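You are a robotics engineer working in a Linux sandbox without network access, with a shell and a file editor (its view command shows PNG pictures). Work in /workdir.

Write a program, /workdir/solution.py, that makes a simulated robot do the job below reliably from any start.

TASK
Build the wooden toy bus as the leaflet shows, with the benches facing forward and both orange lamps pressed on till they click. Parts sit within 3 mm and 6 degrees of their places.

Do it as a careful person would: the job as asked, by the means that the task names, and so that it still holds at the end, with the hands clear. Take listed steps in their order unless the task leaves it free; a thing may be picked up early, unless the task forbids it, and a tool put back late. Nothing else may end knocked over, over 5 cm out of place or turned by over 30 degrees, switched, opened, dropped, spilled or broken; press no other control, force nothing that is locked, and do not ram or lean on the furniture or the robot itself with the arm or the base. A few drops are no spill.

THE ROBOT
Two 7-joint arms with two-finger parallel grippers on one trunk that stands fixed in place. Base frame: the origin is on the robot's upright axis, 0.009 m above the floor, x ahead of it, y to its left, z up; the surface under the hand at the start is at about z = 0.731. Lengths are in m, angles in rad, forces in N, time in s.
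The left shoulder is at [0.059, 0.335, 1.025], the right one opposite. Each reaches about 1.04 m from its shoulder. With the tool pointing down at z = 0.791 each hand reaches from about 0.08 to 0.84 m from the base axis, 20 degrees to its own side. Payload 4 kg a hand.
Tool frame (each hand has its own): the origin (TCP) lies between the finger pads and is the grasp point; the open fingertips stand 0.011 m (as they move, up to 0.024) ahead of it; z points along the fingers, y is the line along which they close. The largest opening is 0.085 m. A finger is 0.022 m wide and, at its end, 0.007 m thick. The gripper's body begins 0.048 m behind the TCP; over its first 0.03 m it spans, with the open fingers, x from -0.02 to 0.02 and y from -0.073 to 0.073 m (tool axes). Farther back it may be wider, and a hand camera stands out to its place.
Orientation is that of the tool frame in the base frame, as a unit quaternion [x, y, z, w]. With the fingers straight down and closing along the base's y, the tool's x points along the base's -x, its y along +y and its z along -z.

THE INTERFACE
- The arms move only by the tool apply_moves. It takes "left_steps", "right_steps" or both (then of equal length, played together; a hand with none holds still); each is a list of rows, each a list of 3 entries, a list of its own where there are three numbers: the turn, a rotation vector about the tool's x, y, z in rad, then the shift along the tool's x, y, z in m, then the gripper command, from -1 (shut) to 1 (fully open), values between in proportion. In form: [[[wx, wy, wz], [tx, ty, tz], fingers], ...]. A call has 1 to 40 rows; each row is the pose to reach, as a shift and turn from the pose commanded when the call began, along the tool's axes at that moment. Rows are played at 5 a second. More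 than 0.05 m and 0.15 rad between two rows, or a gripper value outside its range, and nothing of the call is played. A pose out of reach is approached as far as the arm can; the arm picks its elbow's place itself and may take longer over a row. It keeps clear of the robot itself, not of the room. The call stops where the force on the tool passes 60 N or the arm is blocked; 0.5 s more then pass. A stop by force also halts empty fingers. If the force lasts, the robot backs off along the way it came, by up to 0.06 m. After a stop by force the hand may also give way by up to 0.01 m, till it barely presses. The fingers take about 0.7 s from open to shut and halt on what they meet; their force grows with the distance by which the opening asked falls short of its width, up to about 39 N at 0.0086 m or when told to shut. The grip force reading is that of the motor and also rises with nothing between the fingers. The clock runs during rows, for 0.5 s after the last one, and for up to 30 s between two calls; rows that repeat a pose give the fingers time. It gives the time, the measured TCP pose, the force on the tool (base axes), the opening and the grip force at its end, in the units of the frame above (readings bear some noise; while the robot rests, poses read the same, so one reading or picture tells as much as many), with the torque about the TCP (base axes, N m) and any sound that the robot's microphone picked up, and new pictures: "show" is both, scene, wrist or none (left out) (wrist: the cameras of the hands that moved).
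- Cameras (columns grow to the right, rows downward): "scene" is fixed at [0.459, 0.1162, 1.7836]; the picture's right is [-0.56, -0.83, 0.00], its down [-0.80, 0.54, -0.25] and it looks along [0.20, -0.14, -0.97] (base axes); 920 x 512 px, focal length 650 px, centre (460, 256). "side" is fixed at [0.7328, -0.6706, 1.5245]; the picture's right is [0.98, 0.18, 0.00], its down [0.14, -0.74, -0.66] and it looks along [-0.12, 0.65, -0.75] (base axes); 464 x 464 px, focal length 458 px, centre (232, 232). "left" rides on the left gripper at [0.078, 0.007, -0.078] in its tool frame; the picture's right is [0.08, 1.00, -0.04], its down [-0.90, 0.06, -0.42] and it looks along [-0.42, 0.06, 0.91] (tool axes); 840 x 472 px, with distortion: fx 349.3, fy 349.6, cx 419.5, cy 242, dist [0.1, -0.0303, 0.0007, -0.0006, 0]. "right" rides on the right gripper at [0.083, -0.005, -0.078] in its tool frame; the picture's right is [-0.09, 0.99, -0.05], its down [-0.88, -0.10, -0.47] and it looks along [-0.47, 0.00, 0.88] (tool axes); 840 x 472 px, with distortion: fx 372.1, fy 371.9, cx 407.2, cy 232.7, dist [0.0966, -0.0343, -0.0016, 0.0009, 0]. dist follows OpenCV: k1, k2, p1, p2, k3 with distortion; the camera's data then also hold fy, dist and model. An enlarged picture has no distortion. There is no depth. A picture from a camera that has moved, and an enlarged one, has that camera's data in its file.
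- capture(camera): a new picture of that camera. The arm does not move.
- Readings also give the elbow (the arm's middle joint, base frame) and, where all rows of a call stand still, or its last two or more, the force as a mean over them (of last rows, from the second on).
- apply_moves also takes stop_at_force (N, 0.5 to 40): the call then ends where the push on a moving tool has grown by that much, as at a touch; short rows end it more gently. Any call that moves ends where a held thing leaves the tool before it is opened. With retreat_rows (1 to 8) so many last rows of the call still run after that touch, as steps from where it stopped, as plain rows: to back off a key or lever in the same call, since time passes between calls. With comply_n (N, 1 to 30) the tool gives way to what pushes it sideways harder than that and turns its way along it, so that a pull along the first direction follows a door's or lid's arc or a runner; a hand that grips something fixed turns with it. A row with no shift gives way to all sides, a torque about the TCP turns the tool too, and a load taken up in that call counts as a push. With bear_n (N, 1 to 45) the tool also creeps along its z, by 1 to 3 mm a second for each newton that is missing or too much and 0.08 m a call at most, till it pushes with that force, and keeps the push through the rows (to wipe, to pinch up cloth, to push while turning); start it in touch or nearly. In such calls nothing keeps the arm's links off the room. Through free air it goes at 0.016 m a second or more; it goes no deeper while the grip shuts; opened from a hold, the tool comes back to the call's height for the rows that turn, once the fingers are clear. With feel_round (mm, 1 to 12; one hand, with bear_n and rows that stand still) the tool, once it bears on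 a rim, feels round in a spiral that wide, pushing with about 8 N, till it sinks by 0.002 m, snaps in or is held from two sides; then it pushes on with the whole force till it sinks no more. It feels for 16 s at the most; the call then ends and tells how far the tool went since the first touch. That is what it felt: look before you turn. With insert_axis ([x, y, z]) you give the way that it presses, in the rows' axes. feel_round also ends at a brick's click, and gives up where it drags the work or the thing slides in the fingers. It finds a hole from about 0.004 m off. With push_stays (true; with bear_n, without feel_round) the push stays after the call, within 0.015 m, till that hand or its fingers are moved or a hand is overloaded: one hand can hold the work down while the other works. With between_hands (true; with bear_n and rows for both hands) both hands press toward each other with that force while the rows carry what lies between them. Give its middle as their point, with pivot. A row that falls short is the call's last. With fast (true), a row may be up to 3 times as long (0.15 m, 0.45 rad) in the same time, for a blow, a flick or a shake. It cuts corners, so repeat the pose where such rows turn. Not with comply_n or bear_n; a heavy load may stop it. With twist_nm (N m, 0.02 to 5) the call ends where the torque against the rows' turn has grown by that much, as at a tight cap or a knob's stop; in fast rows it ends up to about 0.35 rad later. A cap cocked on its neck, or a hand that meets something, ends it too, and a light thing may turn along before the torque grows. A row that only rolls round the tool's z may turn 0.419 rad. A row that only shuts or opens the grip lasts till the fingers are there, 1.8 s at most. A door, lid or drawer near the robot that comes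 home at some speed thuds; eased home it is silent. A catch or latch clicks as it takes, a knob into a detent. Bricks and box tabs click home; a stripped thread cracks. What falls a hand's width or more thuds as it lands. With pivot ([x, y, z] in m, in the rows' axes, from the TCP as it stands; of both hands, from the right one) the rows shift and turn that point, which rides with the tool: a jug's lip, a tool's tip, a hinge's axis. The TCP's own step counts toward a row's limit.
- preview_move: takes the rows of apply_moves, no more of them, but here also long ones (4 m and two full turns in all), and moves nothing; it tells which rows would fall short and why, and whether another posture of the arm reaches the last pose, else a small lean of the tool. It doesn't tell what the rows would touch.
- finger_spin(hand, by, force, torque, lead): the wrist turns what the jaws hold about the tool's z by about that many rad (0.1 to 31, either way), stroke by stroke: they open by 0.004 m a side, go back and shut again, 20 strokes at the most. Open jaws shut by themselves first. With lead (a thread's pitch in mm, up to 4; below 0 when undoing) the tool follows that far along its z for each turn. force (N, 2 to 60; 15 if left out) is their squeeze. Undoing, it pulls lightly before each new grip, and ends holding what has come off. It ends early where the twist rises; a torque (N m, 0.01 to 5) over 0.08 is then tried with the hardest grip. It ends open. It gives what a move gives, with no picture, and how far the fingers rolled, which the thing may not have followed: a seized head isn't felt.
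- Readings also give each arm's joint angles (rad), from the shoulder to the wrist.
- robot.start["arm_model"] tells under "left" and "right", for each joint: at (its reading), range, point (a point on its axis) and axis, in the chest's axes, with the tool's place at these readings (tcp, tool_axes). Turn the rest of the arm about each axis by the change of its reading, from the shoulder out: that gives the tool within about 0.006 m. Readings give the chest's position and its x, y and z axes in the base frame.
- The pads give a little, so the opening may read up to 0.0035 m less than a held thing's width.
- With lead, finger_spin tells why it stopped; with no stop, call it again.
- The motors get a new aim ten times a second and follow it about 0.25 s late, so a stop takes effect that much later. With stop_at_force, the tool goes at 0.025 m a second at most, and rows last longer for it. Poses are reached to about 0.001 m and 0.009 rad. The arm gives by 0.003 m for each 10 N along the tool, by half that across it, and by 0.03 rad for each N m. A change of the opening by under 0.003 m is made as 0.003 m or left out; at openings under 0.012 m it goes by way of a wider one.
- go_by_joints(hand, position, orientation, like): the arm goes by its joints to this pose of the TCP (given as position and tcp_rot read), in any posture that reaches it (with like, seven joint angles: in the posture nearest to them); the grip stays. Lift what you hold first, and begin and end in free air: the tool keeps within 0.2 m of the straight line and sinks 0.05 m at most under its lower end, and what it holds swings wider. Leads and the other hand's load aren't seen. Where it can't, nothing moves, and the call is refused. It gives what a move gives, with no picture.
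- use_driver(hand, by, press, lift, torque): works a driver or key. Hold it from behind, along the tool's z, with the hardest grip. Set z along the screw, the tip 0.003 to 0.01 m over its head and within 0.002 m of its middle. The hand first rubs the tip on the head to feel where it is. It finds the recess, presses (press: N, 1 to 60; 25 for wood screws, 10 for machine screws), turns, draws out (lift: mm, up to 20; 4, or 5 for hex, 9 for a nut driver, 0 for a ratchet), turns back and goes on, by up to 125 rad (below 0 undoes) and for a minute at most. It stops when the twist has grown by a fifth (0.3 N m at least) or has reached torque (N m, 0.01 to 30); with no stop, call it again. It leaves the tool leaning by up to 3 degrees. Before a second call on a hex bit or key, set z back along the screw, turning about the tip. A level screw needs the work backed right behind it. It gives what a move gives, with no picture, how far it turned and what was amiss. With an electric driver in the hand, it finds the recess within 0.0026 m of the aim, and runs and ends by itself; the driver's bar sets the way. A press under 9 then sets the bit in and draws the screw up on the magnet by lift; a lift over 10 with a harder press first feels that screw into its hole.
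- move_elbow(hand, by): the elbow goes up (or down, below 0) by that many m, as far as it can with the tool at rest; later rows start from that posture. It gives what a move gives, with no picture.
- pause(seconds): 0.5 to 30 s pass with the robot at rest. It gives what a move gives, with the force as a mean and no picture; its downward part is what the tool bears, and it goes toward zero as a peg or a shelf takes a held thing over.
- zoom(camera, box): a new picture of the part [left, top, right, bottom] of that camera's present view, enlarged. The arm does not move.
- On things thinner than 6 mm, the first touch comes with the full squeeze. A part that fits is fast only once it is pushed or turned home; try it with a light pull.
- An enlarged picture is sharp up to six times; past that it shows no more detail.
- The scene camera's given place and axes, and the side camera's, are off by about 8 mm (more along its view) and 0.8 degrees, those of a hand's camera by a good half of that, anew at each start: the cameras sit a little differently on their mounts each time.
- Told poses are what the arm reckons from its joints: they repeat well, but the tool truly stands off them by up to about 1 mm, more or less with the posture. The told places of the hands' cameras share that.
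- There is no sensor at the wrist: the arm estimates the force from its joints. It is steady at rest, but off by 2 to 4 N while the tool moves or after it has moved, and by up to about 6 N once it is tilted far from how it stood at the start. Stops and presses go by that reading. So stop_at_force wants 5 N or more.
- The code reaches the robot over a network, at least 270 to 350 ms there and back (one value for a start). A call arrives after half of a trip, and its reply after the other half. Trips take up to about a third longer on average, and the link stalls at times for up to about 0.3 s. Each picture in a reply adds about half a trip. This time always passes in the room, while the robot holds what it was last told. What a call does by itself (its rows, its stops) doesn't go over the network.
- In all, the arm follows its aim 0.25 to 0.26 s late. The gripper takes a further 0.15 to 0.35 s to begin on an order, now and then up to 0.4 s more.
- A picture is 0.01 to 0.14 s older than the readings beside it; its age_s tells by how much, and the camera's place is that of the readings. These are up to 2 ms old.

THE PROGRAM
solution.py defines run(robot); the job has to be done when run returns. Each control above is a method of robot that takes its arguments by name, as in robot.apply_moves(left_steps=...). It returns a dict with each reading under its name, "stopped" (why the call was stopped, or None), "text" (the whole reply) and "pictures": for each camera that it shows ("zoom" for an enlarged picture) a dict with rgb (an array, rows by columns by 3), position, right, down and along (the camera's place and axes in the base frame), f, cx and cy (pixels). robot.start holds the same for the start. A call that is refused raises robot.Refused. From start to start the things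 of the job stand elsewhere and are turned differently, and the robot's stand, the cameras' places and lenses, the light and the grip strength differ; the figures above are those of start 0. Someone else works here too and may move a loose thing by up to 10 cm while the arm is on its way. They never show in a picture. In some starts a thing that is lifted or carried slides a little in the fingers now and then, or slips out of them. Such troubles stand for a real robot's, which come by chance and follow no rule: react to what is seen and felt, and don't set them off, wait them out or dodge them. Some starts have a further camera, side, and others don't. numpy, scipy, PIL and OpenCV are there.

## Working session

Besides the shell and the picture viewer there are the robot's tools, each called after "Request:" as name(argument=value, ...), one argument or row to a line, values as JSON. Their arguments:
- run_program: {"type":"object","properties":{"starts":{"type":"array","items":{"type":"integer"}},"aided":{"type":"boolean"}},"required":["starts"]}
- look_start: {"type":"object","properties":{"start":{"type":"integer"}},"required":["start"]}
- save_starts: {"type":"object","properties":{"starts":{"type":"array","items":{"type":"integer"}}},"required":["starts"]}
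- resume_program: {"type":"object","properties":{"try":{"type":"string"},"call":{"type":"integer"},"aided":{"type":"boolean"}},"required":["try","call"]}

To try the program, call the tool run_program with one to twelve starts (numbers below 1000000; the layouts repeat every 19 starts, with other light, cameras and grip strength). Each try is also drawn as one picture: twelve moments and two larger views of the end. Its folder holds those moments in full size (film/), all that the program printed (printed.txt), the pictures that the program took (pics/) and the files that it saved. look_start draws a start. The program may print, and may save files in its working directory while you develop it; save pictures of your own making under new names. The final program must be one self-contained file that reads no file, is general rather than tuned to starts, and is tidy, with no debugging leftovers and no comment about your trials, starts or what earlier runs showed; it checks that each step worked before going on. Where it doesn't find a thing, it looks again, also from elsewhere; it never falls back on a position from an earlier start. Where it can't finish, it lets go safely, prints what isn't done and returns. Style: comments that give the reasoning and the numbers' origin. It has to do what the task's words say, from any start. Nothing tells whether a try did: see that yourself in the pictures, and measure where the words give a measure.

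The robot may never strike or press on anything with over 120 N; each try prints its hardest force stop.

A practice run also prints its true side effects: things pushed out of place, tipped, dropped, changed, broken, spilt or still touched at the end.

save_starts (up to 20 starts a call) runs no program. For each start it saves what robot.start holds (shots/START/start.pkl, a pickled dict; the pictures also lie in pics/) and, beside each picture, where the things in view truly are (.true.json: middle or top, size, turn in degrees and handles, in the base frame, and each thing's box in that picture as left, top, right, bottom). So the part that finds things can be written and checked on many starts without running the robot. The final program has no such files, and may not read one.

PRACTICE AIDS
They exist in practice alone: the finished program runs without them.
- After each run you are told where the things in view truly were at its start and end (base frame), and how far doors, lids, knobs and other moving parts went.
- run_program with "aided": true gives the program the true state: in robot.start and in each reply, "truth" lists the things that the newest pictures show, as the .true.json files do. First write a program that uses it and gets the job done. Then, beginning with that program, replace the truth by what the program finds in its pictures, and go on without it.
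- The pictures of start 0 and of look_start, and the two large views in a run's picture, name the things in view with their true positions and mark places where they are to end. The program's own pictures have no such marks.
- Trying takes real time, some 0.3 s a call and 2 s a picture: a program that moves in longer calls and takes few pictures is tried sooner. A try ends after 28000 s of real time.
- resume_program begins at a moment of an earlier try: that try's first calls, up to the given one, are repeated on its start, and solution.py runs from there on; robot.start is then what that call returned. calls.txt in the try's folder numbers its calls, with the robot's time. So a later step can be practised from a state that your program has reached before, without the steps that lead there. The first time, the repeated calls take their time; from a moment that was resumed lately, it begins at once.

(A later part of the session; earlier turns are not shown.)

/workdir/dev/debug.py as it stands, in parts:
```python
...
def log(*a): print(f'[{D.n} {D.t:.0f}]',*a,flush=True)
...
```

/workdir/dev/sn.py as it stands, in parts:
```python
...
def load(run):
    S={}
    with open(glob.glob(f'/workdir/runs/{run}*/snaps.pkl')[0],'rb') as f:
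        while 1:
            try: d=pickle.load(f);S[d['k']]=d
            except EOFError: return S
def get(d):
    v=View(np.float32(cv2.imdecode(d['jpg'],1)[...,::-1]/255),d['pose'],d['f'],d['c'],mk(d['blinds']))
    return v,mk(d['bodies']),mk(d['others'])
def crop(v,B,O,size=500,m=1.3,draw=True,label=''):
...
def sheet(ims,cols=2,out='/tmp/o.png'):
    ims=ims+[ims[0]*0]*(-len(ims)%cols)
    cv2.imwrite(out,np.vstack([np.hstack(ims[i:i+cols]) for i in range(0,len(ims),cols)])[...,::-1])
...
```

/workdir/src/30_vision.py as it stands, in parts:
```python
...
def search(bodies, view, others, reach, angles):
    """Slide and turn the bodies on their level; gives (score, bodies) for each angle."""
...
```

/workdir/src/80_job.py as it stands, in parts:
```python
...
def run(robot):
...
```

Request:
run_program(
  starts=[209,211,213,217,218,225],
)

```text
start 209: the program ran to its end; ended at 1130 s after 489 calls; force stops 0; side effects: none; picture: runs/013_start209/film.png
truly, at the start (base frame, m): toy bus chassis middle [0.621, 0.018, 0.767], turned -103.0 degrees; green toy bench middle [0.499, 0.016, 0.753], turned -17.0 degrees; red toy bench middle [0.641, 0.339, 0.753], turned -149.0 degrees; blue toy bench middle [0.557, 0.248, 0.753], turned -33.0 degrees; yellow toy bench middle [0.632, 0.266, 0.753], turned -155.0 degrees; blue toy bonnet middle [0.929, 0.211, 0.748], turned 135.0 degrees; green back panel middle [0.769, 0.332, 0.787], turned 174.0 degrees; white windscreen frame middle [0.765, 0.292, 0.787], turned 174.0 degrees; orange toy ladder middle [0.76, 0.253, 0.79], turned 174.0 degrees; silver toy grille middle [0.756, 0.213, 0.763], turned 174.0 degrees; red roof sign middle [0.752, 0.173, 0.758], turned 174.0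 degrees; yellow toy roof middle [0.784, -0.012, 0.742], turned 59.0 degrees; red toy drum middle [0.592, -0.22, 0.747], turned -81.0 degrees; brown toy trunk middle [0.497, -0.15, 0.747], turned -171.0 degrees; toy coffee bale middle [0.527, -0.408, 0.749], turned 21.0 degrees; silver toy churn middle [0.432, -0.233, 0.752], turned -2.0 degrees
truly, at the end (base frame, m): toy bus chassis middle [0.62, 0.012, 0.767], turned -103.0 degrees; green toy bench middle [0.642, 0.106, 0.794], turned -104.0 degrees; red toy bench middle [0.634, 0.069, 0.794], turned -104.0 degrees; blue toy bench middle [0.625, 0.032, 0.794], turned -103.0 degrees; yellow toy bench middle [0.616, -0.005, 0.794], turned -104.0 degrees; blue toy bonnet middle [0.6, -0.072, 0.79], turned 77.0 degrees; green back panel middle [0.649, 0.133, 0.81], turned 167.0 degrees; white windscreen frame middle [0.609, -0.035, 0.81], turned 167.0 degrees; orange toy ladder middle [0.654, 0.151, 0.82], turned 167.0 degrees; silver toy grille middle [0.591, -0.108, 0.785], turned 166.0 degrees; red roof sign middle [0.606, -0.051, 0.87], turned 166.0 degrees; yellow toy roof middle [0.629, 0.05, 0.86], turned -103.0 degrees; red toy drum middle [0.643, 0.108, 0.872], turned 49.0 degrees; brown toy trunk middle [0.634, 0.071, 0.872], turned -103.0 degrees; toy coffee bale middle [0.626, 0.034, 0.875], turned 76.0 degrees; silver toy churn middle [0.617, -0.005, 0.877], turned -16.0 degrees
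Looking again: the roof is not where it was.
[488 1124] MOUNTED sign wall 1345 cpu 115

start 211: the program ran to its end; ended at 1005 s after 435 calls; force stops 0; side effects: none; picture: runs/013_start211/film.png
truly, at the start (base frame, m): toy bus chassis middle [0.619, -0.008, 0.771], turned -97.0 degrees; green toy bench middle [0.551, 0.29, 0.756], turned -75.0 degrees; red toy bench middle [0.714, 0.022, 0.756], turned 156.0 degrees; blue toy bench middle [0.774, 0.262, 0.756], turned -172.0 degrees; yellow toy bench middle [0.789, 0.379, 0.756], turned -2.0 degrees; blue toy bonnet middle [0.72, 0.456, 0.751], turned 161.0 degrees; green back panel middle [0.661, 0.392, 0.792], turned -179.0 degrees; white windscreen frame middle [0.662, 0.351, 0.792], turned -179.0 degrees; orange toy ladder middle [0.663, 0.31, 0.795], turned -179.0 degrees; silver toy grille middle [0.664, 0.268, 0.767], turned -179.0 degrees; red roof sign middle [0.665, 0.227, 0.762], turned -179.0 degrees; yellow toy roof middle [0.749, -0.203, 0.745], turned 101.0 degrees; red toy drum middle [0.701, -0.435, 0.75], turned -149.0 degrees; brown toy trunk middle [0.475, -0.181, 0.75], turned 22.0 degrees; toy coffee bale middle [0.459, -0.362, 0.753], turned -91.0 degrees; silver toy churn middle [0.556, -0.329, 0.756], turned 88.0 degrees
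truly, at the end (base frame, m): toy bus chassis middle [0.619, -0.015, 0.771], turned -97.0 degrees; green toy bench middle [0.63, 0.085, 0.799], turned -97.0 degrees; red toy bench middle [0.626, 0.046, 0.799], turned -97.0 degrees; blue toy bench middle [0.621, 0.006, 0.799], turned -97.0 degrees; yellow toy bench middle [0.617, -0.033, 0.799], turned -97.0 degrees; blue toy bonnet middle [0.608, -0.103, 0.795], turned 83.0 degrees; green back panel middle [0.634, 0.114, 0.816], turned 173.0 degrees; white windscreen frame middle [0.613, -0.064, 0.816], turned 174.0 degrees; orange toy ladder middle [0.636, 0.132, 0.825], turned 173.0 degrees; silver toy grille middle [0.604, -0.142, 0.79], turned -6.0 degrees; red roof sign middle [0.611, -0.082, 0.872], turned 173.0 degrees; yellow toy roof middle [0.624, 0.025, 0.867], turned -97.0 degrees; red toy drum middle [0.631, 0.086, 0.88], turned -130.0 degrees; brown toy trunk middle [0.626, 0.048, 0.88], turned 83.0 degrees; toy coffee bale middle [0.622, 0.008, 0.882], turned -97.0 degrees; silver toy churn middle [0.617, -0.032, 0.885], turned 88.0 degrees
Looking again: the yellow bench is not where it was.
[432 998] MOUNTED sign wall 1203 cpu 91

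start 213: the program ran to its end; ended at 1131 s after 508 calls; force stops 0; side effects: none; picture: runs/013_start213/film.png
truly, at the start (base frame, m): toy bus chassis middle [0.618, -0.077, 0.783], turned -84.0 degrees; green toy bench middle [0.516, 0.186, 0.768], turned -150.0 degrees; red toy bench middle [0.728, 0.403, 0.768], turned -173.0 degrees; blue toy bench middle [0.575, -0.387, 0.768], turned 60.0 degrees; yellow toy bench middle [0.493, 0.315, 0.768], turned -44.0 degrees; blue toy bonnet middle [0.775, 0.102, 0.763], turned -172.0 degrees; green back panel middle [0.665, 0.285, 0.805], turned 171.0 degrees; white windscreen frame middle [0.658, 0.244, 0.805], turned 171.0 degrees; orange toy ladder middle [0.651, 0.203, 0.808], turned 171.0 degrees; silver toy grille middle [0.645, 0.161, 0.779], turned 171.0 degrees; red roof sign middle [0.638, 0.12, 0.774], turned 171.0 degrees; yellow toy roof middle [0.81, -0.127, 0.757], turned -88.0 degrees; red toy drum middle [0.71, -0.244, 0.762], turned 151.0 degrees; brown toy trunk middle [0.514, -0.075, 0.762], turned 92.0 degrees; toy coffee bale middle [0.542, -0.282, 0.765], turned 63.0 degrees; silver toy churn middle [0.8, -0.345, 0.768], turned -14.0 degrees
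truly, at the end (base frame, m): toy bus chassis middle [0.618, -0.08, 0.783], turned -84.0 degrees; green toy bench middle [0.607, 0.021, 0.812], turned -84.0 degrees; red toy bench middle [0.612, -0.018, 0.812], turned -84.0 degrees; blue toy bench middle [0.616, -0.058, 0.812], turned -84.0 degrees; yellow toy bench middle [0.62, -0.097, 0.812], turned -84.0 degrees; blue toy bonnet middle [0.628, -0.169, 0.807], turned 96.0 degrees; green back panel middle [0.604, 0.051, 0.829], turned -174.0 degrees; white windscreen frame middle [0.624, -0.129, 0.829], turned -174.0 degrees; orange toy ladder middle [0.602, 0.07, 0.839], turned -174.0 degrees; silver toy grille middle [0.632, -0.209, 0.803], turned -174.0 degrees; red roof sign middle [0.626, -0.147, 0.886], turned -174.0 degrees; yellow toy roof middle [0.614, -0.039, 0.881], turned -84.0 degrees; red toy drum middle [0.607, 0.024, 0.894], turned 154.0 degrees; brown toy trunk middle [0.612, -0.016, 0.894], turned 96.0 degrees; toy coffee bale middle [0.616, -0.056, 0.897], turned 97.0 degrees; silver toy churn middle [0.621, -0.098, 0.9], turned 35.0 degrees
Looking again: the right arm was stopped (stopped in row 8 (right hand): the held thing left the tool; the com
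Looking again: the ladder did not go home.
Looking again: the sign is not where it was.
[505 1126] MOUNTED sign wall 1357 cpu 111

start 217: the program ran to its end; ended at 971 s after 457 calls; force stops 0; side effects: none; picture: runs/013_start217/film.png
truly, at the start (base frame, m): toy bus chassis middle [0.569, 0.003, 0.772], turned -90.0 degrees; green toy bench middle [0.792, 0.292, 0.757], turned 83.0 degrees; red toy bench middle [0.486, -0.332, 0.757], turned -119.0 degrees; blue toy bench middle [0.463, 0.265, 0.757], turned -75.0 degrees; yellow toy bench middle [0.482, -0.047, 0.757], turned -10.0 degrees; blue toy bonnet middle [0.479, 0.131, 0.752], turned -87.0 degrees; green back panel middle [0.646, 0.427, 0.793], turned 171.0 degrees; white windscreen frame middle [0.639, 0.386, 0.793], turned 171.0 degrees; orange toy ladder middle [0.632, 0.345, 0.796], turned 171.0 degrees; silver toy grille middle [0.625, 0.304, 0.767], turned 171.0 degrees; red roof sign middle [0.619, 0.263, 0.763], turned 171.0 degrees; yellow toy roof middle [0.709, -0.023, 0.746], turned -84.0 degrees; red toy drum middle [0.61, -0.368, 0.751], turned 26.0 degrees; brown toy trunk middle [0.505, -0.25, 0.751], turned -84.0 degrees; toy coffee bale middle [0.592, -0.209, 0.754], turned -173.0 degrees; silver toy churn middle [0.782, -0.286, 0.757], turned -62.0 degrees
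truly, at the end (base frame, m): toy bus chassis middle [0.569, 0.004, 0.772], turned -90.0 degrees; green toy bench middle [0.569, 0.105, 0.801], turned -90.0 degrees; red toy bench middle [0.569, 0.065, 0.801], turned -90.0 degrees; blue toy bench middle [0.569, 0.025, 0.801], turned -90.0 degrees; yellow toy bench middle [0.569, -0.014, 0.801], turned -90.0 degrees; blue toy bonnet middle [0.569, -0.085, 0.796], turned -90.0 degrees; green back panel middle [0.569, 0.135, 0.817], turned 180.0 degrees; white windscreen frame middle [0.569, -0.046, 0.817], turned -180.0 degrees; orange toy ladder middle [0.568, 0.153, 0.827], turned 180.0 degrees; silver toy grille middle [0.568, -0.125, 0.791], turned 180.0 degrees; red roof sign middle [0.569, -0.063, 0.874], turned -180.0 degrees; yellow toy roof middle [0.569, 0.045, 0.869], turned -90.0 degrees; red toy drum middle [0.568, 0.108, 0.882], turned 27.0 degrees; brown toy trunk middle [0.569, 0.067, 0.882], turned -90.0 degrees; toy coffee bale middle [0.569, 0.028, 0.884], turned -89.0 degrees; silver toy churn middle [0.569, -0.013, 0.887], turned -53.0 degrees
Looking again: the left arm was stopped (stopped in row 6 (left hand): the held thing left the tool; the comma
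Looking again: the right arm was stopped (stopped in row 9 (right hand): the held thing left the tool; the com
[455 964] MOUNTED sign wall 1167 cpu 94

start 218: the program ran to its end; ended at 998 s after 449 calls; force stops 0; side effects: none; picture: runs/013_start218/film.png
truly, at the start (base frame, m): toy bus chassis middle [0.52, 0.214, 0.783], turned -77.0 degrees; green toy bench middle [0.347, 0.548, 0.768], turned -141.0 degrees; red toy bench middle [0.643, 0.477, 0.768], turned 59.0 degrees; blue toy bench middle [0.382, 0.343, 0.768], turned -166.0 degrees; yellow toy bench middle [0.393, 0.447, 0.768], turned -85.0 degrees; blue toy bonnet middle [0.581, 0.025, 0.764], turned 154.0 degrees; green back panel middle [0.482, 0.641, 0.803], turned -164.0 degrees; white windscreen frame middle [0.493, 0.603, 0.803], turned -164.0 degrees; orange toy ladder middle [0.503, 0.564, 0.806], turned -164.0 degrees; silver toy grille middle [0.514, 0.526, 0.778], turned -164.0 degrees; red roof sign middle [0.525, 0.488, 0.774], turned -164.0 degrees; yellow toy roof middle [0.683, 0.263, 0.758], turned -69.0 degrees; red toy drum middle [0.419, 0.137, 0.763], turned -178.0 degrees; brown toy trunk middle [0.689, -0.029, 0.763], turned 163.0 degrees; toy coffee bale middle [0.573, -0.148, 0.765], turned 81.0 degrees; silver toy churn middle [0.522, -0.025, 0.768], turned -145.0 degrees
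truly, at the end (base frame, m): toy bus chassis middle [0.522, 0.208, 0.783], turned -77.0 degrees; green toy bench middle [0.501, 0.302, 0.81], turned -77.0 degrees; red toy bench middle [0.509, 0.265, 0.81], turned -77.0 degrees; blue toy bench middle [0.518, 0.228, 0.81], turned -78.0 degrees; yellow toy bench middle [0.526, 0.191, 0.81], turned -78.0 degrees; blue toy bonnet middle [0.541, 0.124, 0.805], turned -78.0 degrees; green back panel middle [0.495, 0.33, 0.826], turned -167.0 degrees; white windscreen frame middle [0.532, 0.162, 0.826], turned -167.0 degrees; orange toy ladder middle [0.49, 0.347, 0.835], turned -167.0 degrees; silver toy grille middle [0.549, 0.088, 0.801], turned -167.0 degrees; red roof sign middle [0.536, 0.145, 0.88], turned -167.0 degrees; yellow toy roof middle [0.513, 0.246, 0.875], turned -77.0 degrees; red toy drum middle [0.5, 0.304, 0.888], turned -176.0 degrees; brown toy trunk middle [0.509, 0.267, 0.888], turned 102.0 degrees; toy coffee bale middle [0.517, 0.23, 0.89], turned 103.0 degrees; silver toy churn middle [0.526, 0.192, 0.893], turned -149.0 degrees
Looking again: things have shifted since the move was planned.
Looking again: the ladder did not go home.
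[448 993] MOUNTED sign wall 1325 cpu 100

start 225: the program ran to its end; ended at 987 s after 447 calls; force stops 0; side effects: none; picture: runs/013_start225/film.png
truly, at the start (base frame, m): toy bus chassis middle [0.543, -0.121, 0.769], turned -104.0 degrees; green toy bench middle [0.515, -0.394, 0.755], turned -136.0 degrees; red toy bench middle [0.508, 0.276, 0.755], turned -145.0 degrees; blue toy bench middle [0.629, 0.352, 0.755], turned -169.0 degrees; yellow toy bench middle [0.463, -0.009, 0.755], turned -45.0 degrees; blue toy bonnet middle [0.565, 0.169, 0.75], turned -107.0 degrees; green back panel middle [0.71, 0.249, 0.789], turned 157.0 degrees; white windscreen frame middle [0.695, 0.213, 0.789], turned 157.0 degrees; orange toy ladder middle [0.679, 0.177, 0.792], turned 157.0 degrees; silver toy grille middle [0.664, 0.141, 0.765], turned 157.0 degrees; red roof sign middle [0.649, 0.106, 0.76], turned 157.0 degrees; yellow toy roof middle [0.751, -0.023, 0.745], turned -105.0 degrees; red toy drum middle [0.452, -0.486, 0.749], turned 162.0 degrees; brown toy trunk middle [0.689, -0.178, 0.749], turned -176.0 degrees; toy coffee bale middle [0.39, -0.421, 0.752], turned -158.0 degrees; silver toy churn middle [0.411, -0.116, 0.754], turned 123.0 degrees
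truly, at the end (base frame, m): toy bus chassis middle [0.541, -0.127, 0.769], turned -104.0 degrees; green toy bench middle [0.564, -0.035, 0.796], turned -104.0 degrees; red toy bench middle [0.555, -0.071, 0.796], turned -104.0 degrees; blue toy bench middle [0.546, -0.107, 0.796], turned -104.0 degrees; yellow toy bench middle [0.537, -0.144, 0.796], turned -104.0 degrees; blue toy bonnet middle [0.521, -0.209, 0.791], turned 76.0 degrees; green back panel middle [0.57, -0.008, 0.811], turned 166.0 degrees; white windscreen frame middle [0.53, -0.172, 0.811], turned 166.0 degrees; orange toy ladder middle [0.574, 0.009, 0.82], turned 166.0 degrees; silver toy grille middle [0.513, -0.245, 0.787], turned 167.0 degrees; red roof sign middle [0.527, -0.189, 0.865], turned 166.0 degrees; yellow toy roof middle [0.55, -0.09, 0.86], turned -104.0 degrees; red toy drum middle [0.564, -0.033, 0.872], turned 158.0 degrees; brown toy trunk middle [0.555, -0.069, 0.872], turned -104.0 degrees; toy coffee bale middle [0.547, -0.106, 0.874], turned -104.0 degrees; silver toy churn middle [0.537, -0.144, 0.877], turned 119.0 degrees
Looking again: things have shifted since the move was planned.
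[446 979] MOUNTED sign wall 1191 cpu 106
```

View /workdir/runs/013_start209/film.png

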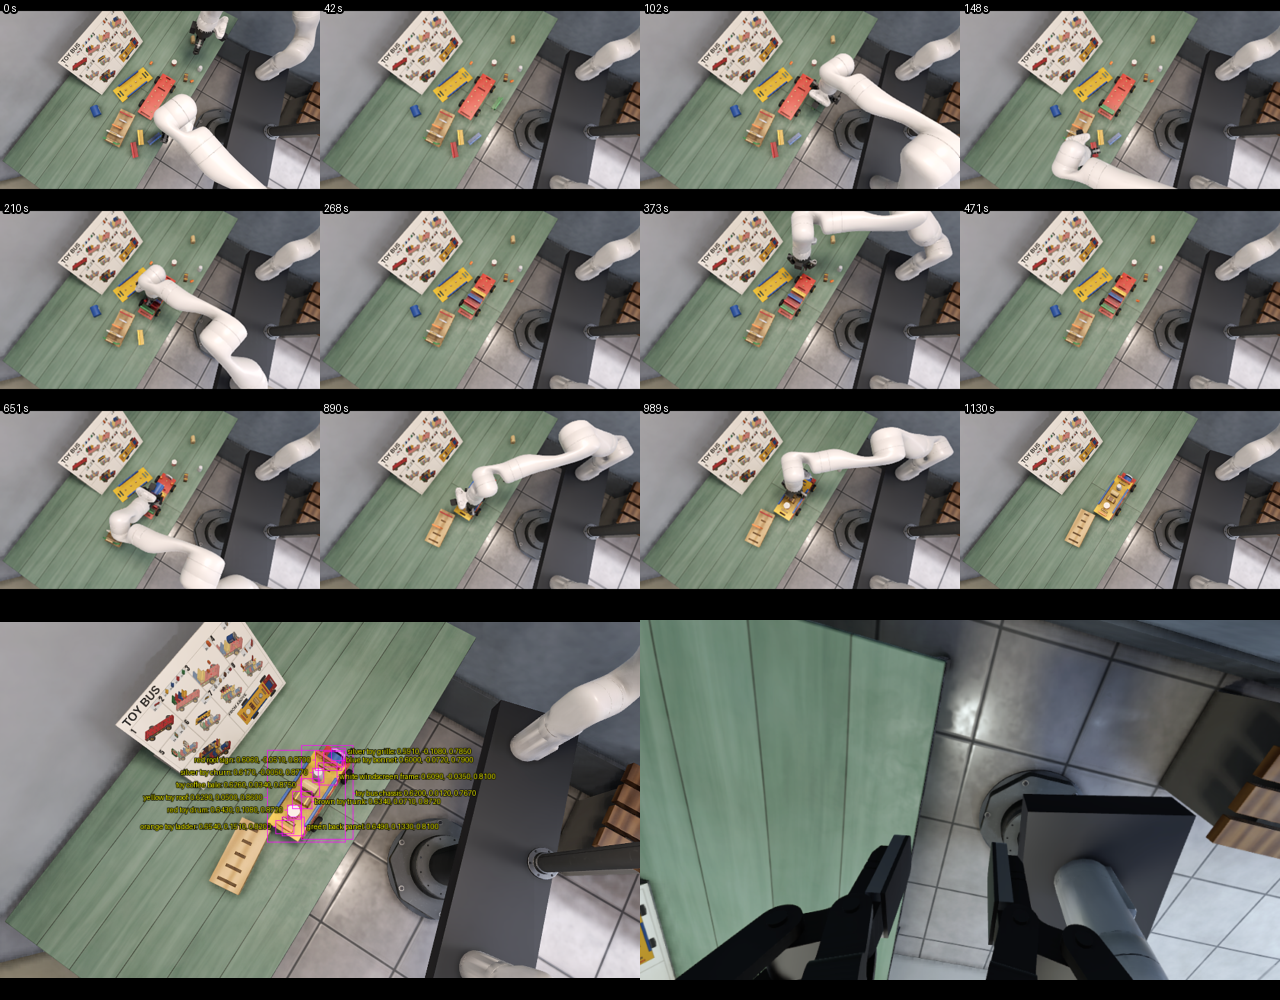

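```bash
cd /workdir && cp -r src /tmp/src_013 && cp -r src dev/src_013 && for s in 213 217; do echo == $s; grep -n -B7 -A9 "Looking again" runs/013_start$s/log.txt | cut -c1-170 | sed 's/^[0-9]*[-:]//'; done
```

```text
== 213
[65 167] MOUNTED red bench wall 224 cpu 33
[65 167] plan blue bench right 0.3 w9 o25 lean 0/0  2s
[70 182]  confirm 0.94/0.93 #18
[70 182] plan blue bench right 0.2 w9 o25 lean 0/0  0s
[72 185]  near [ 0.   0.   0.1  0.5 -0.2  0.4] 0.91 #19
[73 189]   guarded True [-0.4  0.2  0.1 -3.3 -3.3  4.2] [-0.4, 1.4, -0.2]
[75 193]   > apply_moves {} stopped in row 8 (right hand): the held thing left the tool; the commanded pose is now the measured one
Looking again: the right arm was stopped (stopped in row 8 (right hand): the held thing left the tool; the commanded pose is now the measured one).
[83 200]  follow chassis [-0.3  0.4  0.1  0.2 -0.   1.3] 0.77 #20
[83 200]  follow rack [ 0.  -0.   0.1  0.6 -0.  -0.7] 0.84 #21
[83 200] find blue bench 0.80 2s [ 536.4 -463.4  759.3] #22
[83 200] survey done 15s
[83 200] plan blue bench right 7.1 w18 o34 lean 30/60 RELAY 3s
[87 215]  confirm 0.88/0.88 #23
[87 215] plan blue bench right 6.6 w18 o34 lean 30/60 RELAY 0s
[89 221]  near [-0.  -0.1 -0.   0.  -0.3  0.8] 0.86 #24
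[90 225]   guarded True [ 0.1  0.5  0.6 -2.5  4.   1. ] [1.1, 1.4, 2.2]
-
[443 988]  follow roof [-0.  -0.  -0.1  0.5 -0.3 -0.1] 0.96 #143
[445 991]  grip [ 0.1 -0.   0.   1.4  4.2 -0.7] 0.81 #144
[445 991]  follow roof [ 0.  -0.1 -0.4 -1.2 -0.3 -0.1] 0.92 #145
[446 993]   guarded True [ 0.2 -0.1  0.4  0.7 -2.1  3.9] [1.5, 0.6, -1.0]
[447 994]   guarded True [ 0.2 -0.1  0.5  0.7 -2.1  3.9] [1.5, 0.6, -1.2]
[449 1007]   guarded True [ 0.2 -0.5  3.5 -0.5 -6.1 -4.3] [0.6, 0.6, 3.2]
[450 1010]   bear 9 True [ 0.4 -0.8  3.3 -2.5 -6.  -4.3] [0.3, 0.7, 8.7]
Looking again: the ladder did not go home.
[458 1021]  follow chassis [-1.   0.9  0.7 -1.   1.1  2.2] 0.81 #146
[458 1021]  follow rack [-0.4  0.7  0.1  0.5 -0.  -0.5] 0.81 #147
[458 1021] survey done 23s
[458 1021] plan ladder left 3.7 w8 o0 lean -/7  0s
[461 1032]  grip [-0.6  0.1  2.9 -3.3 -7.8 -0.6] 0.88 #148
[461 1032]  follow roof [ 0.4 -0.4 -0.3  1.5 -0.1  2.2] 0.77 #149
[463 1035]  grip [ 0.  -0.1  0.1  2.5  2.1 -0.2] 0.87 #150
[463 1035]  follow roof [-0.  -0.1 -0.4 -0.1 -0.2 -0.3] 0.91 #151
[464 1037]   guarded True [ 0.5  0.1 -0.1  3.  -1.   0.7] [2.0, 0.4, -0.5]
-
[471 1058]  seated True [ 0.  -0.5 -0.  10.2  1.5  8.3] 0.70/0.45 #153
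[471 1058] MOUNTED ladder wall 1277 cpu 101
[471 1058] plan sign left 2.8 w80 o85 lean 30/30  2s
[474 1072]  follow rack [ 1.2  5.6 -0.1  0.6 -0.2 -0. ] 0.75 #154
[475 1072]  confirm 0.60/0.17 #155
[475 1072] plan sign left 2.5 w80 o85 lean 30/30  2s
[477 1076]  near [ 0.   0.   0.   0.1 -0.  -0.1] 0.16 #156
Looking again: the sign is not where it was.
[484 1083]  follow chassis [-0.8  0.2  0.7 -1.6  1.1 -1.7] 0.79 #157
[484 1083]  follow rack [-0.3 -0.   0.1  0.2  0.3  0.6] 0.95 #158
[484 1083] survey done 11s
[484 1083] plan sign left 2.9 w80 o85 lean 30/30  2s
[488 1093]  confirm 0.93/0.89 #159
[488 1093] plan sign left 2.6 w80 o85 lean 30/30  2s
[490 1098]  near [-0.   0.1  0.1  0.  -0.   0.2] 0.91 #160
[491 1102]   guarded True [-0.3 -0.4 -0.   0.6  2.2 -0.4] [0.6, 2.0, -0.2]
[493 1107]  picked width 80.0 79.9
== 217
[267 587] MOUNTED windscreen wall 737 cpu 67
[267 587] plan roof left 0.5 w49 o65 lean 8/7  2s
[271 594]  confirm 0.98/0.98 #88
[271 594] plan roof left 0.5 w49 o65 lean 8/7  0s
[273 598]  near [-0.1 -0.  -0.1 -1.   0.6  0.2] 0.96 #89
[274 602]   guarded True [ 0.2  0.3 -0.9 -0.8  2.9  1.1] [-1.5, -0.3, 0.3]
[276 606]   > apply_moves {} stopped in row 6 (left hand): the held thing left the tool; the commanded pose is now the measured one
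Looking again: the left arm was stopped (stopped in row 6 (left hand): the held thing left the tool; the commanded pose is now the measured one).
[284 615]  follow chassis [-0.4  0.3  0.6 -0.5  0.1  1.1] 0.79 #90
[284 615]  follow rack [ 0.1  1.7 -0.   0.6 -0.1  1.6] 0.74 #91
[284 615] find roof 0.83 1s [707.5 -23.1 747. ] #92
[284 615] survey done 13s
[284 615] plan roof left 0.7 w49 o65 lean 8/7  0s
[288 627]  confirm 0.98/0.98 #93
[288 627] plan roof left 0.5 w49 o65 lean 7/7  0s
[290 631]  near [ 0.   0.   0.1 -0.1  0.5 -0. ] 0.97 #94
[291 634]   guarded True [ 0.8  0.2 -0.7  2.6 -0.3  5.3] [-0.5, 0.3, 1.0]
-
[370 800] MOUNTED bale wall 972 cpu 82
[370 800] plan churn right 0.6 w30 o46 lean 7/7  0s
[374 806]  confirm 0.85/0.85 #125
[374 806] plan churn right 0.6 w30 o46 lean 8/7  0s
[376 810]  near [ 0.1  0.   0.1 -0.  -0.3 22.4] 0.79 #126
[377 813]   guarded True [-0.2 -0.1 -1.   1.1  2.9  2.1] [0.3, -0.3, -0.6]
[379 818]   > apply_moves {} heard: thud / stopped in row 9 (right hand): the held thing left the tool; the commanded pose is now the measured one
Looking again: the right arm was stopped (stopped in row 9 (right hand): the held thing left the tool; the commanded pose is now the measured one).
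[387 825]  follow chassis [-0.3 -0.3  0.6  0.4  0.8  1.9] 0.82 #127
[387 825]  follow rack [ 0.   0.1 -0.   0.5 -0.   0.8] 0.73 #128
[387 825] survey done 12s
[387 825] plan churn right 0.6 w30 o46 lean 0/0  0s
[391 835]  confirm 0.81/0.81 #129
[391 835] plan churn right 0.4 w30 o46 lean 0/0  0s
[393 840]  near [ -0.1  -0.    0.1  -0.1  -0.1 -34.3] 0.82 #130
[394 844]   guarded True [ 0.3 -0.2 -0.3 -3.  -2.3  3.6] [0.4, -0.5, -0.4]
[396 848]  picked width 29.4 29.7
```

```bash
cd /workdir && ls runs/013_start209 && for s in 209 211 218 225; do echo == $s; grep -n -B5 -A8 "Looking again" runs/013_start$s/log.txt | cut -c1-130 | sed 's/^[0-9]*[-:]//'; done; cat runs/013_start209/printed.txt | tail -3 | cut -c1-200
```

```text
calls.txt
film
film.png
log.txt
pics
printed.txt
snaps.pkl
solution.py
== 209
[319 790]   guarded True [-0.3 -0.7 -0.4 -1.8 -0.3  0.9] [0.6, -1.0, -1.3]
[321 794] plan roof right 0.5 w8 o24 lean 0/0  0s
[325 798]  confirm 0.94/0.94 #97
[325 798] plan roof right 0.5 w8 o24 lean 0/0  0s
[327 802]  near [ 0.   0.  -0.1  0.4 -0.1  0.1] -0.02 #98
Looking again: the roof is not where it was.
[334 808]  follow chassis [0.2 0.1 0.3 2.  0.  1.2] 0.77 #99
[334 808]  follow rack [ 2.   1.4  0.   1.6 -0.1  2.9] 0.62 #100
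[334 808] find roof 0.81 1s [ 702.3 -268.9  741.6] #101
[334 808] survey done 12s
[334 808] plan roof right 0.6 w8 o24 lean 0/0  0s
[338 818]  confirm 0.95/0.95 #102
[338 818] plan roof right 0.5 w8 o24 lean 0/0  0s
[340 822]  near [-0.   0.1  0.1 -0.4 -0.3 -0.1] 0.88 #103
== 211
[103 251] MOUNTED blue bench wall 336 cpu 42
[103 251] plan yellow bench left 0.9 w9 o25 lean 8/7  3s
[107 261]  confirm 0.94/0.94 #29
[107 261] plan yellow bench left 0.8 w9 o25 lean 0/0  0s
[109 265]  near [-0.  -0.   0.1 -0.   0.2  0.1] -0.04 #30
Looking again: the yellow bench is not where it was.
[116 272]  follow chassis [-0.2  0.4  0.2 -1.6  0.9  1.3] 0.80 #31
[116 272]  follow rack [ 0.1  0.2  0.2  1.3 -0.1  1.8] 0.82 #32
[116 272] survey done 14s
[116 272] plan yellow bench left 1.7 w9 o25 lean 15/15  0s
[120 287]  confirm 0.96/0.96 #33
[120 287] plan yellow bench left 1.5 w9 o25 lean 15/15  0s
[122 293]  near [ 0.1  0.   0.2  0.1  0.4 -0.6] 0.95 #34
[123 297]   guarded True [ 0.6 -0.  -0.7  1.9  1.1 -2.1] [1.0, 0.0, 0.7]
== 218
[374 848] plan ladder left 0.3 w47 o63 lean 0/0  1s
[377 856]  follow rack [ 0.4 -0.4 -0.1  0.3  0.2  1.7] 0.53 #129
[378 856]  confirm 0.45/0.44 #130
[378 856] plan ladder left 0.3 w47 o63 lean 0/0  0s
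[380 859]  near [ -0.3   0.9  -0.1   0.3  -0.6 158.6] 0.46 #131
Looking again: things have shifted since the move was planned.
[387 866]  follow chassis [-0.3 -0.2  0.8 -0.5 -3.9 -1.9] 0.79 #132
[387 866]  follow rack [ 0.6  2.5 -0.1  0.6  0.   4.1] 0.52 #133
[387 866] survey done 12s
[387 866] plan ladder left 0.6 w8 o24 lean 0/0  0s
[390 874]  follow rack [-1.1 -2.3 -0.6  1.1  0.4 -5.9] 0.46 #134
[391 874]  confirm 0.44/0.28 #135
[391 874] plan ladder left 0.4 w8 o24 lean 0/0  0s
[393 878]  near [  0.2  -0.3  -0.   -0.2  -0.  -24.4] 0.38 #136
-
[402 896]   guarded True [ 0.   0.4 -0.3  0.3  4.6  0.2] [0.6, -0.1, 0.1]
[403 898]   guarded True [-0.1  0.3  0.1  0.6  2.6  0.2] [0.6, -0.1, 0.0]
[405 910]   > apply_moves {'stop_at_force': 8} stopped in row 13 (left hand): the force on the tool changed by as much as was 
[405 910]   guarded False [-0.1 -0.5  5.4  0.3  4.6  0.2] [-1.5, -0.2, -0.1]
[406 913]   bear 9 True [ 0.7 -0.1 -0.4 -8.2  1.1 -2. ] [-1.6, -0.1, 8.0]
Looking again: the ladder did not go home.
[414 921]  follow chassis [-0.2 -1.2  0.7 -1.6 -2.9 -1.5] 0.80 #141
[414 921]  follow rack [ 2.5 -2.9 -0.1 -0.  -0.4 13.4] 0.56 #142
[414 921] survey done 23s
[414 921] plan ladder left 3.6 w8 o0 lean -/1  0s
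[417 928]  grip [-0.6 -0.4  7.9  2.4  6.  -0.3] 0.89 #143
[417 928]  follow roof [ 0.2  0.6 -0.5  0.8  1.2  3.1] 0.91 #144
[419 931]  grip [ 0.  -0.2  0.1 -0.5 -0.2  0.4] 0.88 #145
[419 931]  follow roof [ 0.1 -0.  -0.4 -0.7  1.2 -0. ] 0.87 #146
== 225
[29 119]  near [ 0.   0.1 -0.  -0.   0.1  2.4] 0.91 #3
[30 123]   guarded True [-0.3 -0.4 -0.1  1.8 -0.6  2.7] [0.8, 0.1, 1.9]
[32 128]  picked width 8.5 8.3
[35 132]  grip [ -1.6   0.1  14.4   1.2 -14.3  -1.4] 0.88 #4
[35 132]  follow chassis [ 0.7  0.8  0.7  0.3  0.2 -1. ] 0.86 #5
Looking again: things have shifted since the move was planned.
[42 139]  follow chassis [-0.5 -0.7 -0.1 -0.2 -0.7  0.8] 0.75 #6
[42 139]  follow rack [-0.1 -0.1  0.4  0.2  1.3 -2.1] 0.70 #7
[42 139] survey done 15s
[42 139] plan green bench right 3.3 w8 o0 lean -/1  0s
[45 150]  grip [-0.1  0.1  0.1  1.  -1.5  0.1] 0.89 #8
[45 150]  follow chassis [ 0.5  0.5  0.2  0.5  0.1 -0.8] 0.82 #9
[47 152]  grip [-0.2 -0.4  0.   1.4 -2.7  0.1] 0.88 #10
[47 152]  follow chassis [ 0.1  0.2 -0.1 -2.3 -0.1  0. ] 0.74 #11
Looking again: the roof is not where it was.
[488 1124] MOUNTED sign wall 1345 cpu 115
```

```bash
cd /workdir && python3 - <<'EOF'
import re,glob,numpy as np
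for f in sorted(glob.glob('runs/013*/log.txt')):
    cur='';print(f[5:17])
    for l in open(f):
        m=re.search(r'plan ([a-z ]+?) (left|right) \d',l)
        if m: cur=m[1]
        if ' grip [' in l:
            v=np.array(re.findall(r'-?\d+\.\d*',l.split('grip')[1].split(']')[0]),float);s=float(l.split(']')[-1].split()[0])
            if np.linalg.norm(v[:3])>1.2 or abs(v[3:]).max()>30 or s<.7: print('  ',cur,l.strip())
        if 'seated' in l:
            v=np.array(re.findall(r'-?\d+\.\d*',l.split('seated')[1].split(']')[0]),float);s=l.split(']')[-1].split()[0]
            if 'False' in l or np.linalg.norm(v[:3])>1.4 or float(s.split('/')[0])<.56: print('  ',cur,l.strip())
        if 'stopped in row' in l and 'left the' not in l: print('  ',cur,l[:70].strip())
        if 'snap' in l: print('  ',cur,l.strip())
EOF
python3 dev/sn.py 013_start218 3 129 130w 131w 135w 136w 143w
```

```text
013_start209
   left lamp [147 356]  seated True [ 0.8  0.2  0.4 -9.5  8.1  1.8] 0.55/0.55 #44
   left lamp [154 384]   > apply_moves {'bear_n': 27} heard: snap
   right lamp [206 540]  grip [ 0.1 -0.1  0.1  0.3  0.9 -0. ] 0.56 #55
   right lamp [219 583]   > apply_moves {'bear_n': 18} heard: snap
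   grille [234 615]  grip [ 0.1  0.2  0.2 -1.6 -0.5  1.1] 0.66 #64
   churn [444 1032]  seated True [  0.5  -0.    0.4 -11.1   1.3   2.7] 0.53/0.53 #141
   sign [481 1112]  grip [-2.5  0.3  5.5 -0.6 15.6  0.5] 0.83 #156
   sign [488 1124]  seated True [ -1.8  -0.3   0.  -12.1  -3.8 -17.3] 0.56/0.56 #159
013_start211
   left lamp [160 377]  seated True [ 0.7  0.8  0.4 -0.9  6.   0.7] 0.46/0.46 #48
   left lamp [165 393]   > apply_moves {'bear_n': 18} heard: snap
   right lamp [188 436]  seated True [ 0.2  0.7  0.5 -9.1 -4.9  1.7] 0.53/0.53 #56
   right lamp [193 450]   > apply_moves {'bear_n': 18} heard: snap
   grille [209 490]  grip [ 0.   0.   0.1 -0.6 -6.6 -0.2] 0.65 #62
   drum [322 760]  seated True [ 1.  -0.3  0.1 -2.  -5.5 -1.6] 0.54/0.54 #107
   churn [380 892]  grip [0.8 0.6 1.8 0.6 5.1 0. ] 0.69 #128
013_start213
   yellow bench [134 337]  grip [ -2.1   0.1  -0.4   1.6 -17.1   0.5] 0.87 #36
   yellow bench [139 346]   > apply_moves {'stop_at_force': 8} stopped in row 12 (left
   left lamp [169 412]  seated True [ 0.8  0.4  0.5 -6.6  4.4  0.6] 0.48/0.48 #49
   left lamp [174 428]   > apply_moves {'bear_n': 18} heard: snap
   right lamp [220 538]   > apply_moves {'bear_n': 27} heard: snap
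   grille [242 581]  seated True [  0.2  -2.   -0.2 -57.4  -6.7   4.8] 0.56/0.56 #69
   bonnet [255 616]  grip [ -1.   -0.1   1.   -0.6 -36.9   0.9] 0.89 #72
   roof [319 736]  grip [-0.2 -0.1  1.4 -3.1 -4.9 -2.1] 0.98 #98
   roof [328 751]  seated True [ 0.7 -0.  -0.7 -4.   0.5  0.1] 0.55/0.55 #103
   trunk [362 825]  grip [-1.5  0.3  0.9 -0.6 -1.6  1. ] 0.84 #114
   trunk [380 860]  grip [-2.   0.1  2.  -0.5 19.6  0.4] 0.75 #119
   bale [400 904]  grip [ 0.6 -0.1 -3.3  0.9 35.8  0.1] 0.78 #125
   churn [430 959]  seated True [  0.9  -0.3   0.3 -12.8  -2.    1.6] 0.30/0.30 #138
   ladder [461 1032]  grip [-0.6  0.1  2.9 -3.3 -7.8 -0.6] 0.88 #148
013_start217
   left lamp [125 304]  grip [-0.3 -0.  -0.2  0.1 -2.8 -0.1] 0.69 #38
   left lamp [133 319]  seated True [ 0.6  0.8  0.5 -6.4  3.7 -2.6] 0.42/0.42 #41
   left lamp [138 332]   > apply_moves {'bear_n': 18} heard: snap
   right lamp [182 430]   > apply_moves {'bear_n': 18} heard: snap
   grille [195 460]  grip [-1.8  0.1  4.3  0.   7.4 -0.1] 0.84 #56
   drum [318 686]  grip [ 2.1  0.1  1.9 -0.3 11.8  0.1] 0.90 #103
   drum [328 703]  seated True [  0.2   0.8   0.2  -9.6 -11.1  -1.4] 0.45/0.45 #108
   bale [363 787]  grip [ 0.   0.4  0.1 -1.   0.1  1.3] 0.60 #121
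   ladder [426 904]   > apply_moves {'stop_at_force': 8} stopped in row 11 (left
013_start218
   left lamp [119 288]  grip [-0.4 -0.  -0.2 -0.3 -4.4  0.3] 0.69 #36
   left lamp [128 304]  seated True [ 0.7  0.6  0.6 -9.4 -1.2  0. ] 0.46/0.46 #41
   left lamp [133 316]   > apply_moves {'bear_n': 27} heard: snap
   right lamp [177 418]   > apply_moves {'bear_n': 27} heard: snap
   grille [191 451]  grip [-0.2 -0.2  2.1  1.1 -6.9 -0.3] 0.74 #56
   grille [193 459]  grip [-1.8  0.1  3.2 -0.7 23.3  0.7] 0.82 #58
   drum [298 700]  grip [-0.8 -0.1  4.1 -0.4  8.  -0. ] 0.85 #100
   bale [343 792]  grip [-0.1 -0.1 -7.1  0.2  1.9 -0.3] 0.80 #115
   ladder [405 910]   > apply_moves {'stop_at_force': 8} stopped in row 13 (left
   ladder [417 928]  grip [-0.6 -0.4  7.9  2.4  6.  -0.3] 0.89 #143
   sign [439 978]  grip [-0.  -0.3  0.  -0.6 -0.2  1.1] 0.65 #152
   sign [441 981]  grip [-3.9 -0.2 -0.9 -0.8 -9.7  2.4] 0.84 #154
013_start225
   green bench [35 132]  grip [ -1.6   0.1  14.4   1.2 -14.3  -1.4] 0.88 #4
   left lamp [148 370]  grip [-0.1 -0.1 -0.   0.1 -1.   0.1] 0.69 #43
   left lamp [163 412]   > apply_moves {'bear_n': 18} heard: snap
   right lamp [194 482]  grip [-0.1 -0.2 -0.1  0.3 -1.7  0.3] 0.69 #56
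   right lamp [202 497]  seated True [-1.   0.6  0.7 -5.8 -0.7 -2.3] 0.51/0.51 #59
   right lamp [207 509]   > apply_moves {'bear_n': 27} heard: snap
   grille [220 535]  grip [-2.5 -0.2  6.7 -0.3  6.7  0.7] 0.81 #63
   grille [229 550]  seated True [ -0.5  -1.9  -0.2 -57.7  12.7  10.3] 0.62/0.62 #68
   bonnet [241 578]  grip [-0.9  0.1  1.4 -0.1 -3.8 -0.7] 0.93 #71
   drum [339 765]  seated True [ 0.1  0.9  0.1  1.4 -3.6  0.3] 0.54/0.54 #109
   trunk [353 796]  grip [-1.5 -0.2  2.8  0.9 39.3 -0.5] 0.81 #114
```

View /tmp/o.png

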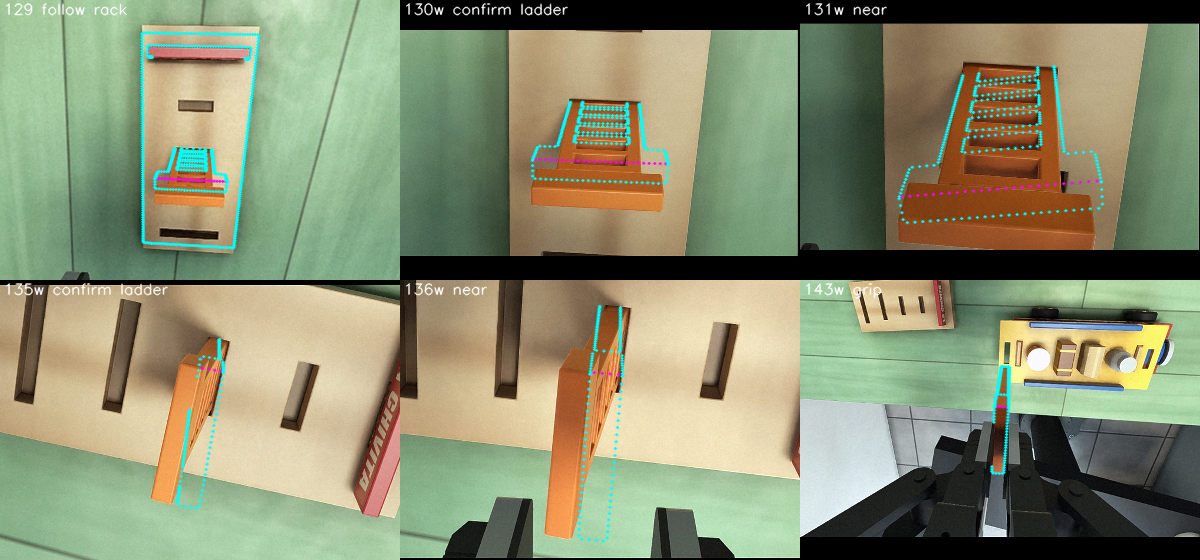

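```bash
cd /workdir && cat > dev/ms.py <<'EOF'
# ms.py COLS run:k[w][r] ...  (run = e.g. 013_start218 or 13:218)
from sn import *
C={};ims=[];cols=int(sys.argv[1])
for a in sys.argv[2:]:
    *r,k=a.split(':')
    if r: run=f'{int(r[0]):03d}_start{r[1]}'
    S=C.setdefault(run,load(run)) if run not in C else C[run]
    d=S[int(k.rstrip('rwm'))];v,B,O=get(d);ims.append(crop(v,B,O,1200//cols if cols>1 else 900,4 if 'w' in k else 2.2 if 'm' in k else 1.3,'r' not in k,run[9:]+':'+k+' '+d['tag']))
sheet(ims,cols)
EOF
python3 dev/ms.py 4 13:218:115 117 152 154 56 58 100 102 13:213:125 114 119 138m 13:225:4 63 13:209:156 55
```

```text
(no output)
```

View /tmp/o.png

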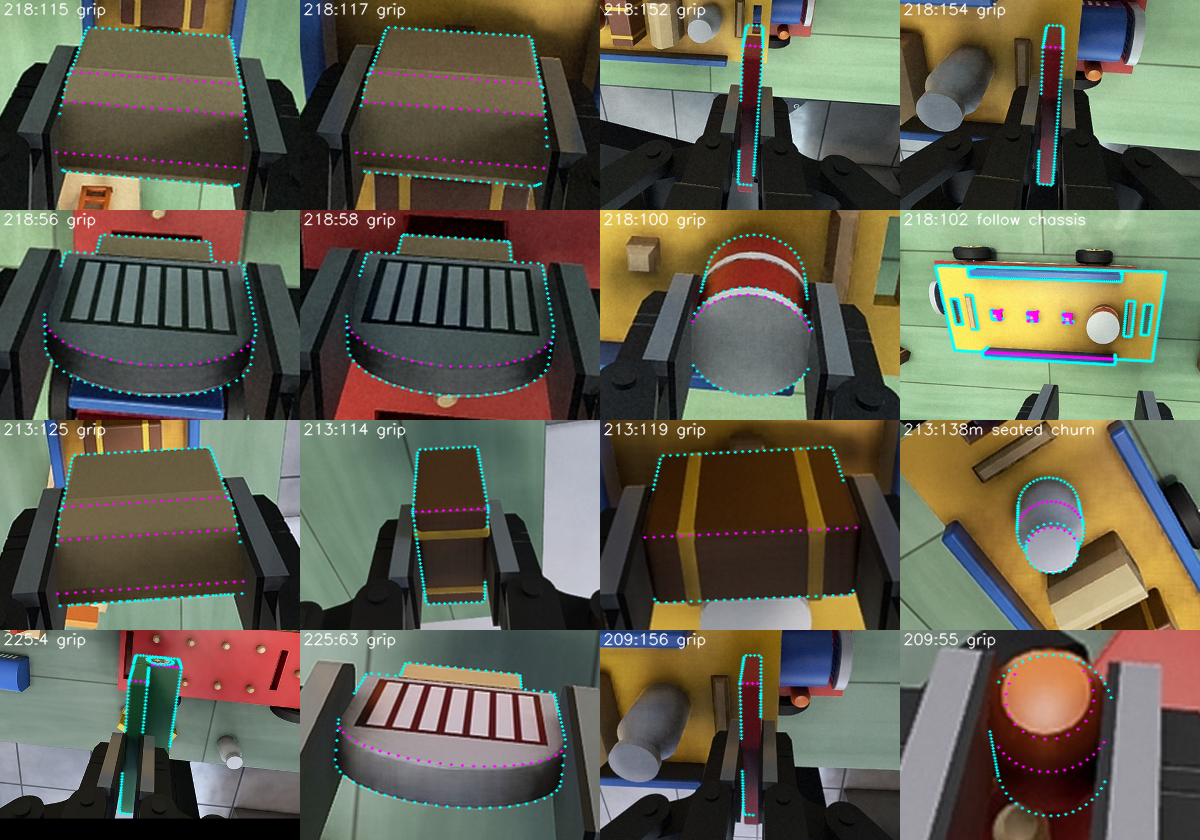

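```bash
cd /workdir && cat > dev/lg.py <<'EOF'
# lg.py run:start:part ...   compact log of one part
import sys,re
for a in sys.argv[1:]:
    r,s,p=a.split(':');on=False;print('==',a)
    for l in open(f'/workdir/runs/{int(r):03d}_start{s}/log.txt'):
        if f'plan {p}' in l: on=True
        if on and not(l.split(']')[1:2] and l.split(']')[1].startswith('  follow')): print(re.sub(r'\s+',' ',l)[:150])
        if f'MOUNTED {p}' in l: break
EOF
python3 dev/lg.py 13:218:bale 13:218:sign 13:225:grille; python3 dev/ms.py 4 13:218:113m 114m 150m 151m 13:225:61m 62m 68m 13:213:69m
```

```text
== 13:218:bale
[331 768] plan bale left 0.5 w41 o57 lean 0/0 1s 
[335 775] confirm 0.86/0.86 #113 
[335 775] plan bale left 0.5 w41 o57 lean 0/0 0s 
[337 779] near [0. 0. 0.1 0. 0.1 0.8] 0.87 #114 
[338 782] guarded True [ 0.4 0.1 -0.1 1.4 1.1 0.1] [-1.1, -0.3, 0.2] 
[340 787] picked width 40.8 40.7 
[343 792] grip [-0.1 -0.1 -7.1 0.2 1.9 -0.3] 0.80 #115 
[345 796] grip [-0.1 -0.2 -0.2 -0.3 0.9 -0.4] 0.79 #117 
[346 798] guarded True [ 0.1 -0.1 0.4 -0.4 3.4 -2.4] [-1.1, -0.5, -1.0] 
[347 799] guarded True [ 0.2 -0.1 0.4 -0.4 3.4 -2.4] [-1.1, -0.5, -1.0] 
[348 802] guarded True [ 0.1 -0.3 0.8 -0.1 0.6 -2.4] [-0.9, -0.2, -0.1] 
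[352 808] seated True [ 0.1 -0.2 0.6 -1.9 -2.1 -3.8] 0.71/0.71 #120 
[352 808] MOUNTED bale wall 1051 cpu 85 
== 13:218:sign
[427 954] plan sign left 0.4 w8 o24 lean 0/0 0s 
[431 960] confirm 0.45/0.11 #150 
[431 960] plan sign left 0.4 w8 o24 lean 0/0 0s 
[433 966] near [-0. 0.1 0. -0. -0. -1.4] 0.49 #151 
[434 970] guarded True [-0.2 0.2 -0.1 -0.4 -0.3 -1.7] [0.1, 0.0, 0.1] 
[436 974] picked width 7.6 7.6 
[439 978] grip [-0. -0.3 0. -0.6 -0.2 1.1] 0.65 #152 
[441 981] grip [-3.9 -0.2 -0.9 -0.8 -9.7 2.4] 0.84 #154 
[442 983] guarded True [-0.2 0.1 -0.4 -0.5 0.5 -0.2] [-0.4, 0.4, -0.7] 
[443 984] guarded True [-0.2 0.2 -0.1 -0.5 0.5 -0.2] [-0.3, 0.3, -0.6] 
[444 988] guarded True [ 0.3 -0.2 0.9 -3. 4.2 -0.2] [-0.8, -1.0, 2.6] 
[448 993] seated True [-0.3 -0.3 0.2 -2.5 2.5 2.1] 0.86/0.86 #157 
[448 993] MOUNTED sign wall 1325 cpu 100 
== 13:225:grille
[208 512] plan grille right 0.9 w43 o59 lean 15/15 1s 
[212 518] confirm 0.74/0.74 #61 
[212 518] plan grille right 0.7 w43 o59 lean 15/15 0s 
[214 522] near [ 0.3 -0.1 -0.1 -0.1 0. 5.3] 0.57 #62 
[215 525] guarded True [ 0.7 -0.2 -0.3 1.2 4.7 -2.2] [0.4, -1.0, 3.5] 
[217 530] picked width 42.8 42.6 
[220 535] grip [-2.5 -0.2 6.7 -0.3 6.7 0.7] 0.81 #63 
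[222 538] grip [-0.1 -0. -0.1 -0.1 -1.7 -0.1] 0.87 #65 
[223 540] guarded True [-0.6 -0.1 0.1 -2.9 -1.2 2.3] [1.3, -0.8, 3.6] 
[224 541] guarded True [-0.5 -0.2 0.3 -2.9 -1.2 2.3] [1.4, -0.8, 3.8] 
[225 545] guarded True [-0.1 0.2 0.1 -2.9 -1.2 2.3] [1.3, 0.0, 3.8] 
[229 550] seated True [ -0.5 -1.9 -0.2 -57.7 12.7 10.3] 0.62/0.62 #68 
[229 550] MOUNTED grille wall 689 cpu 79 
```

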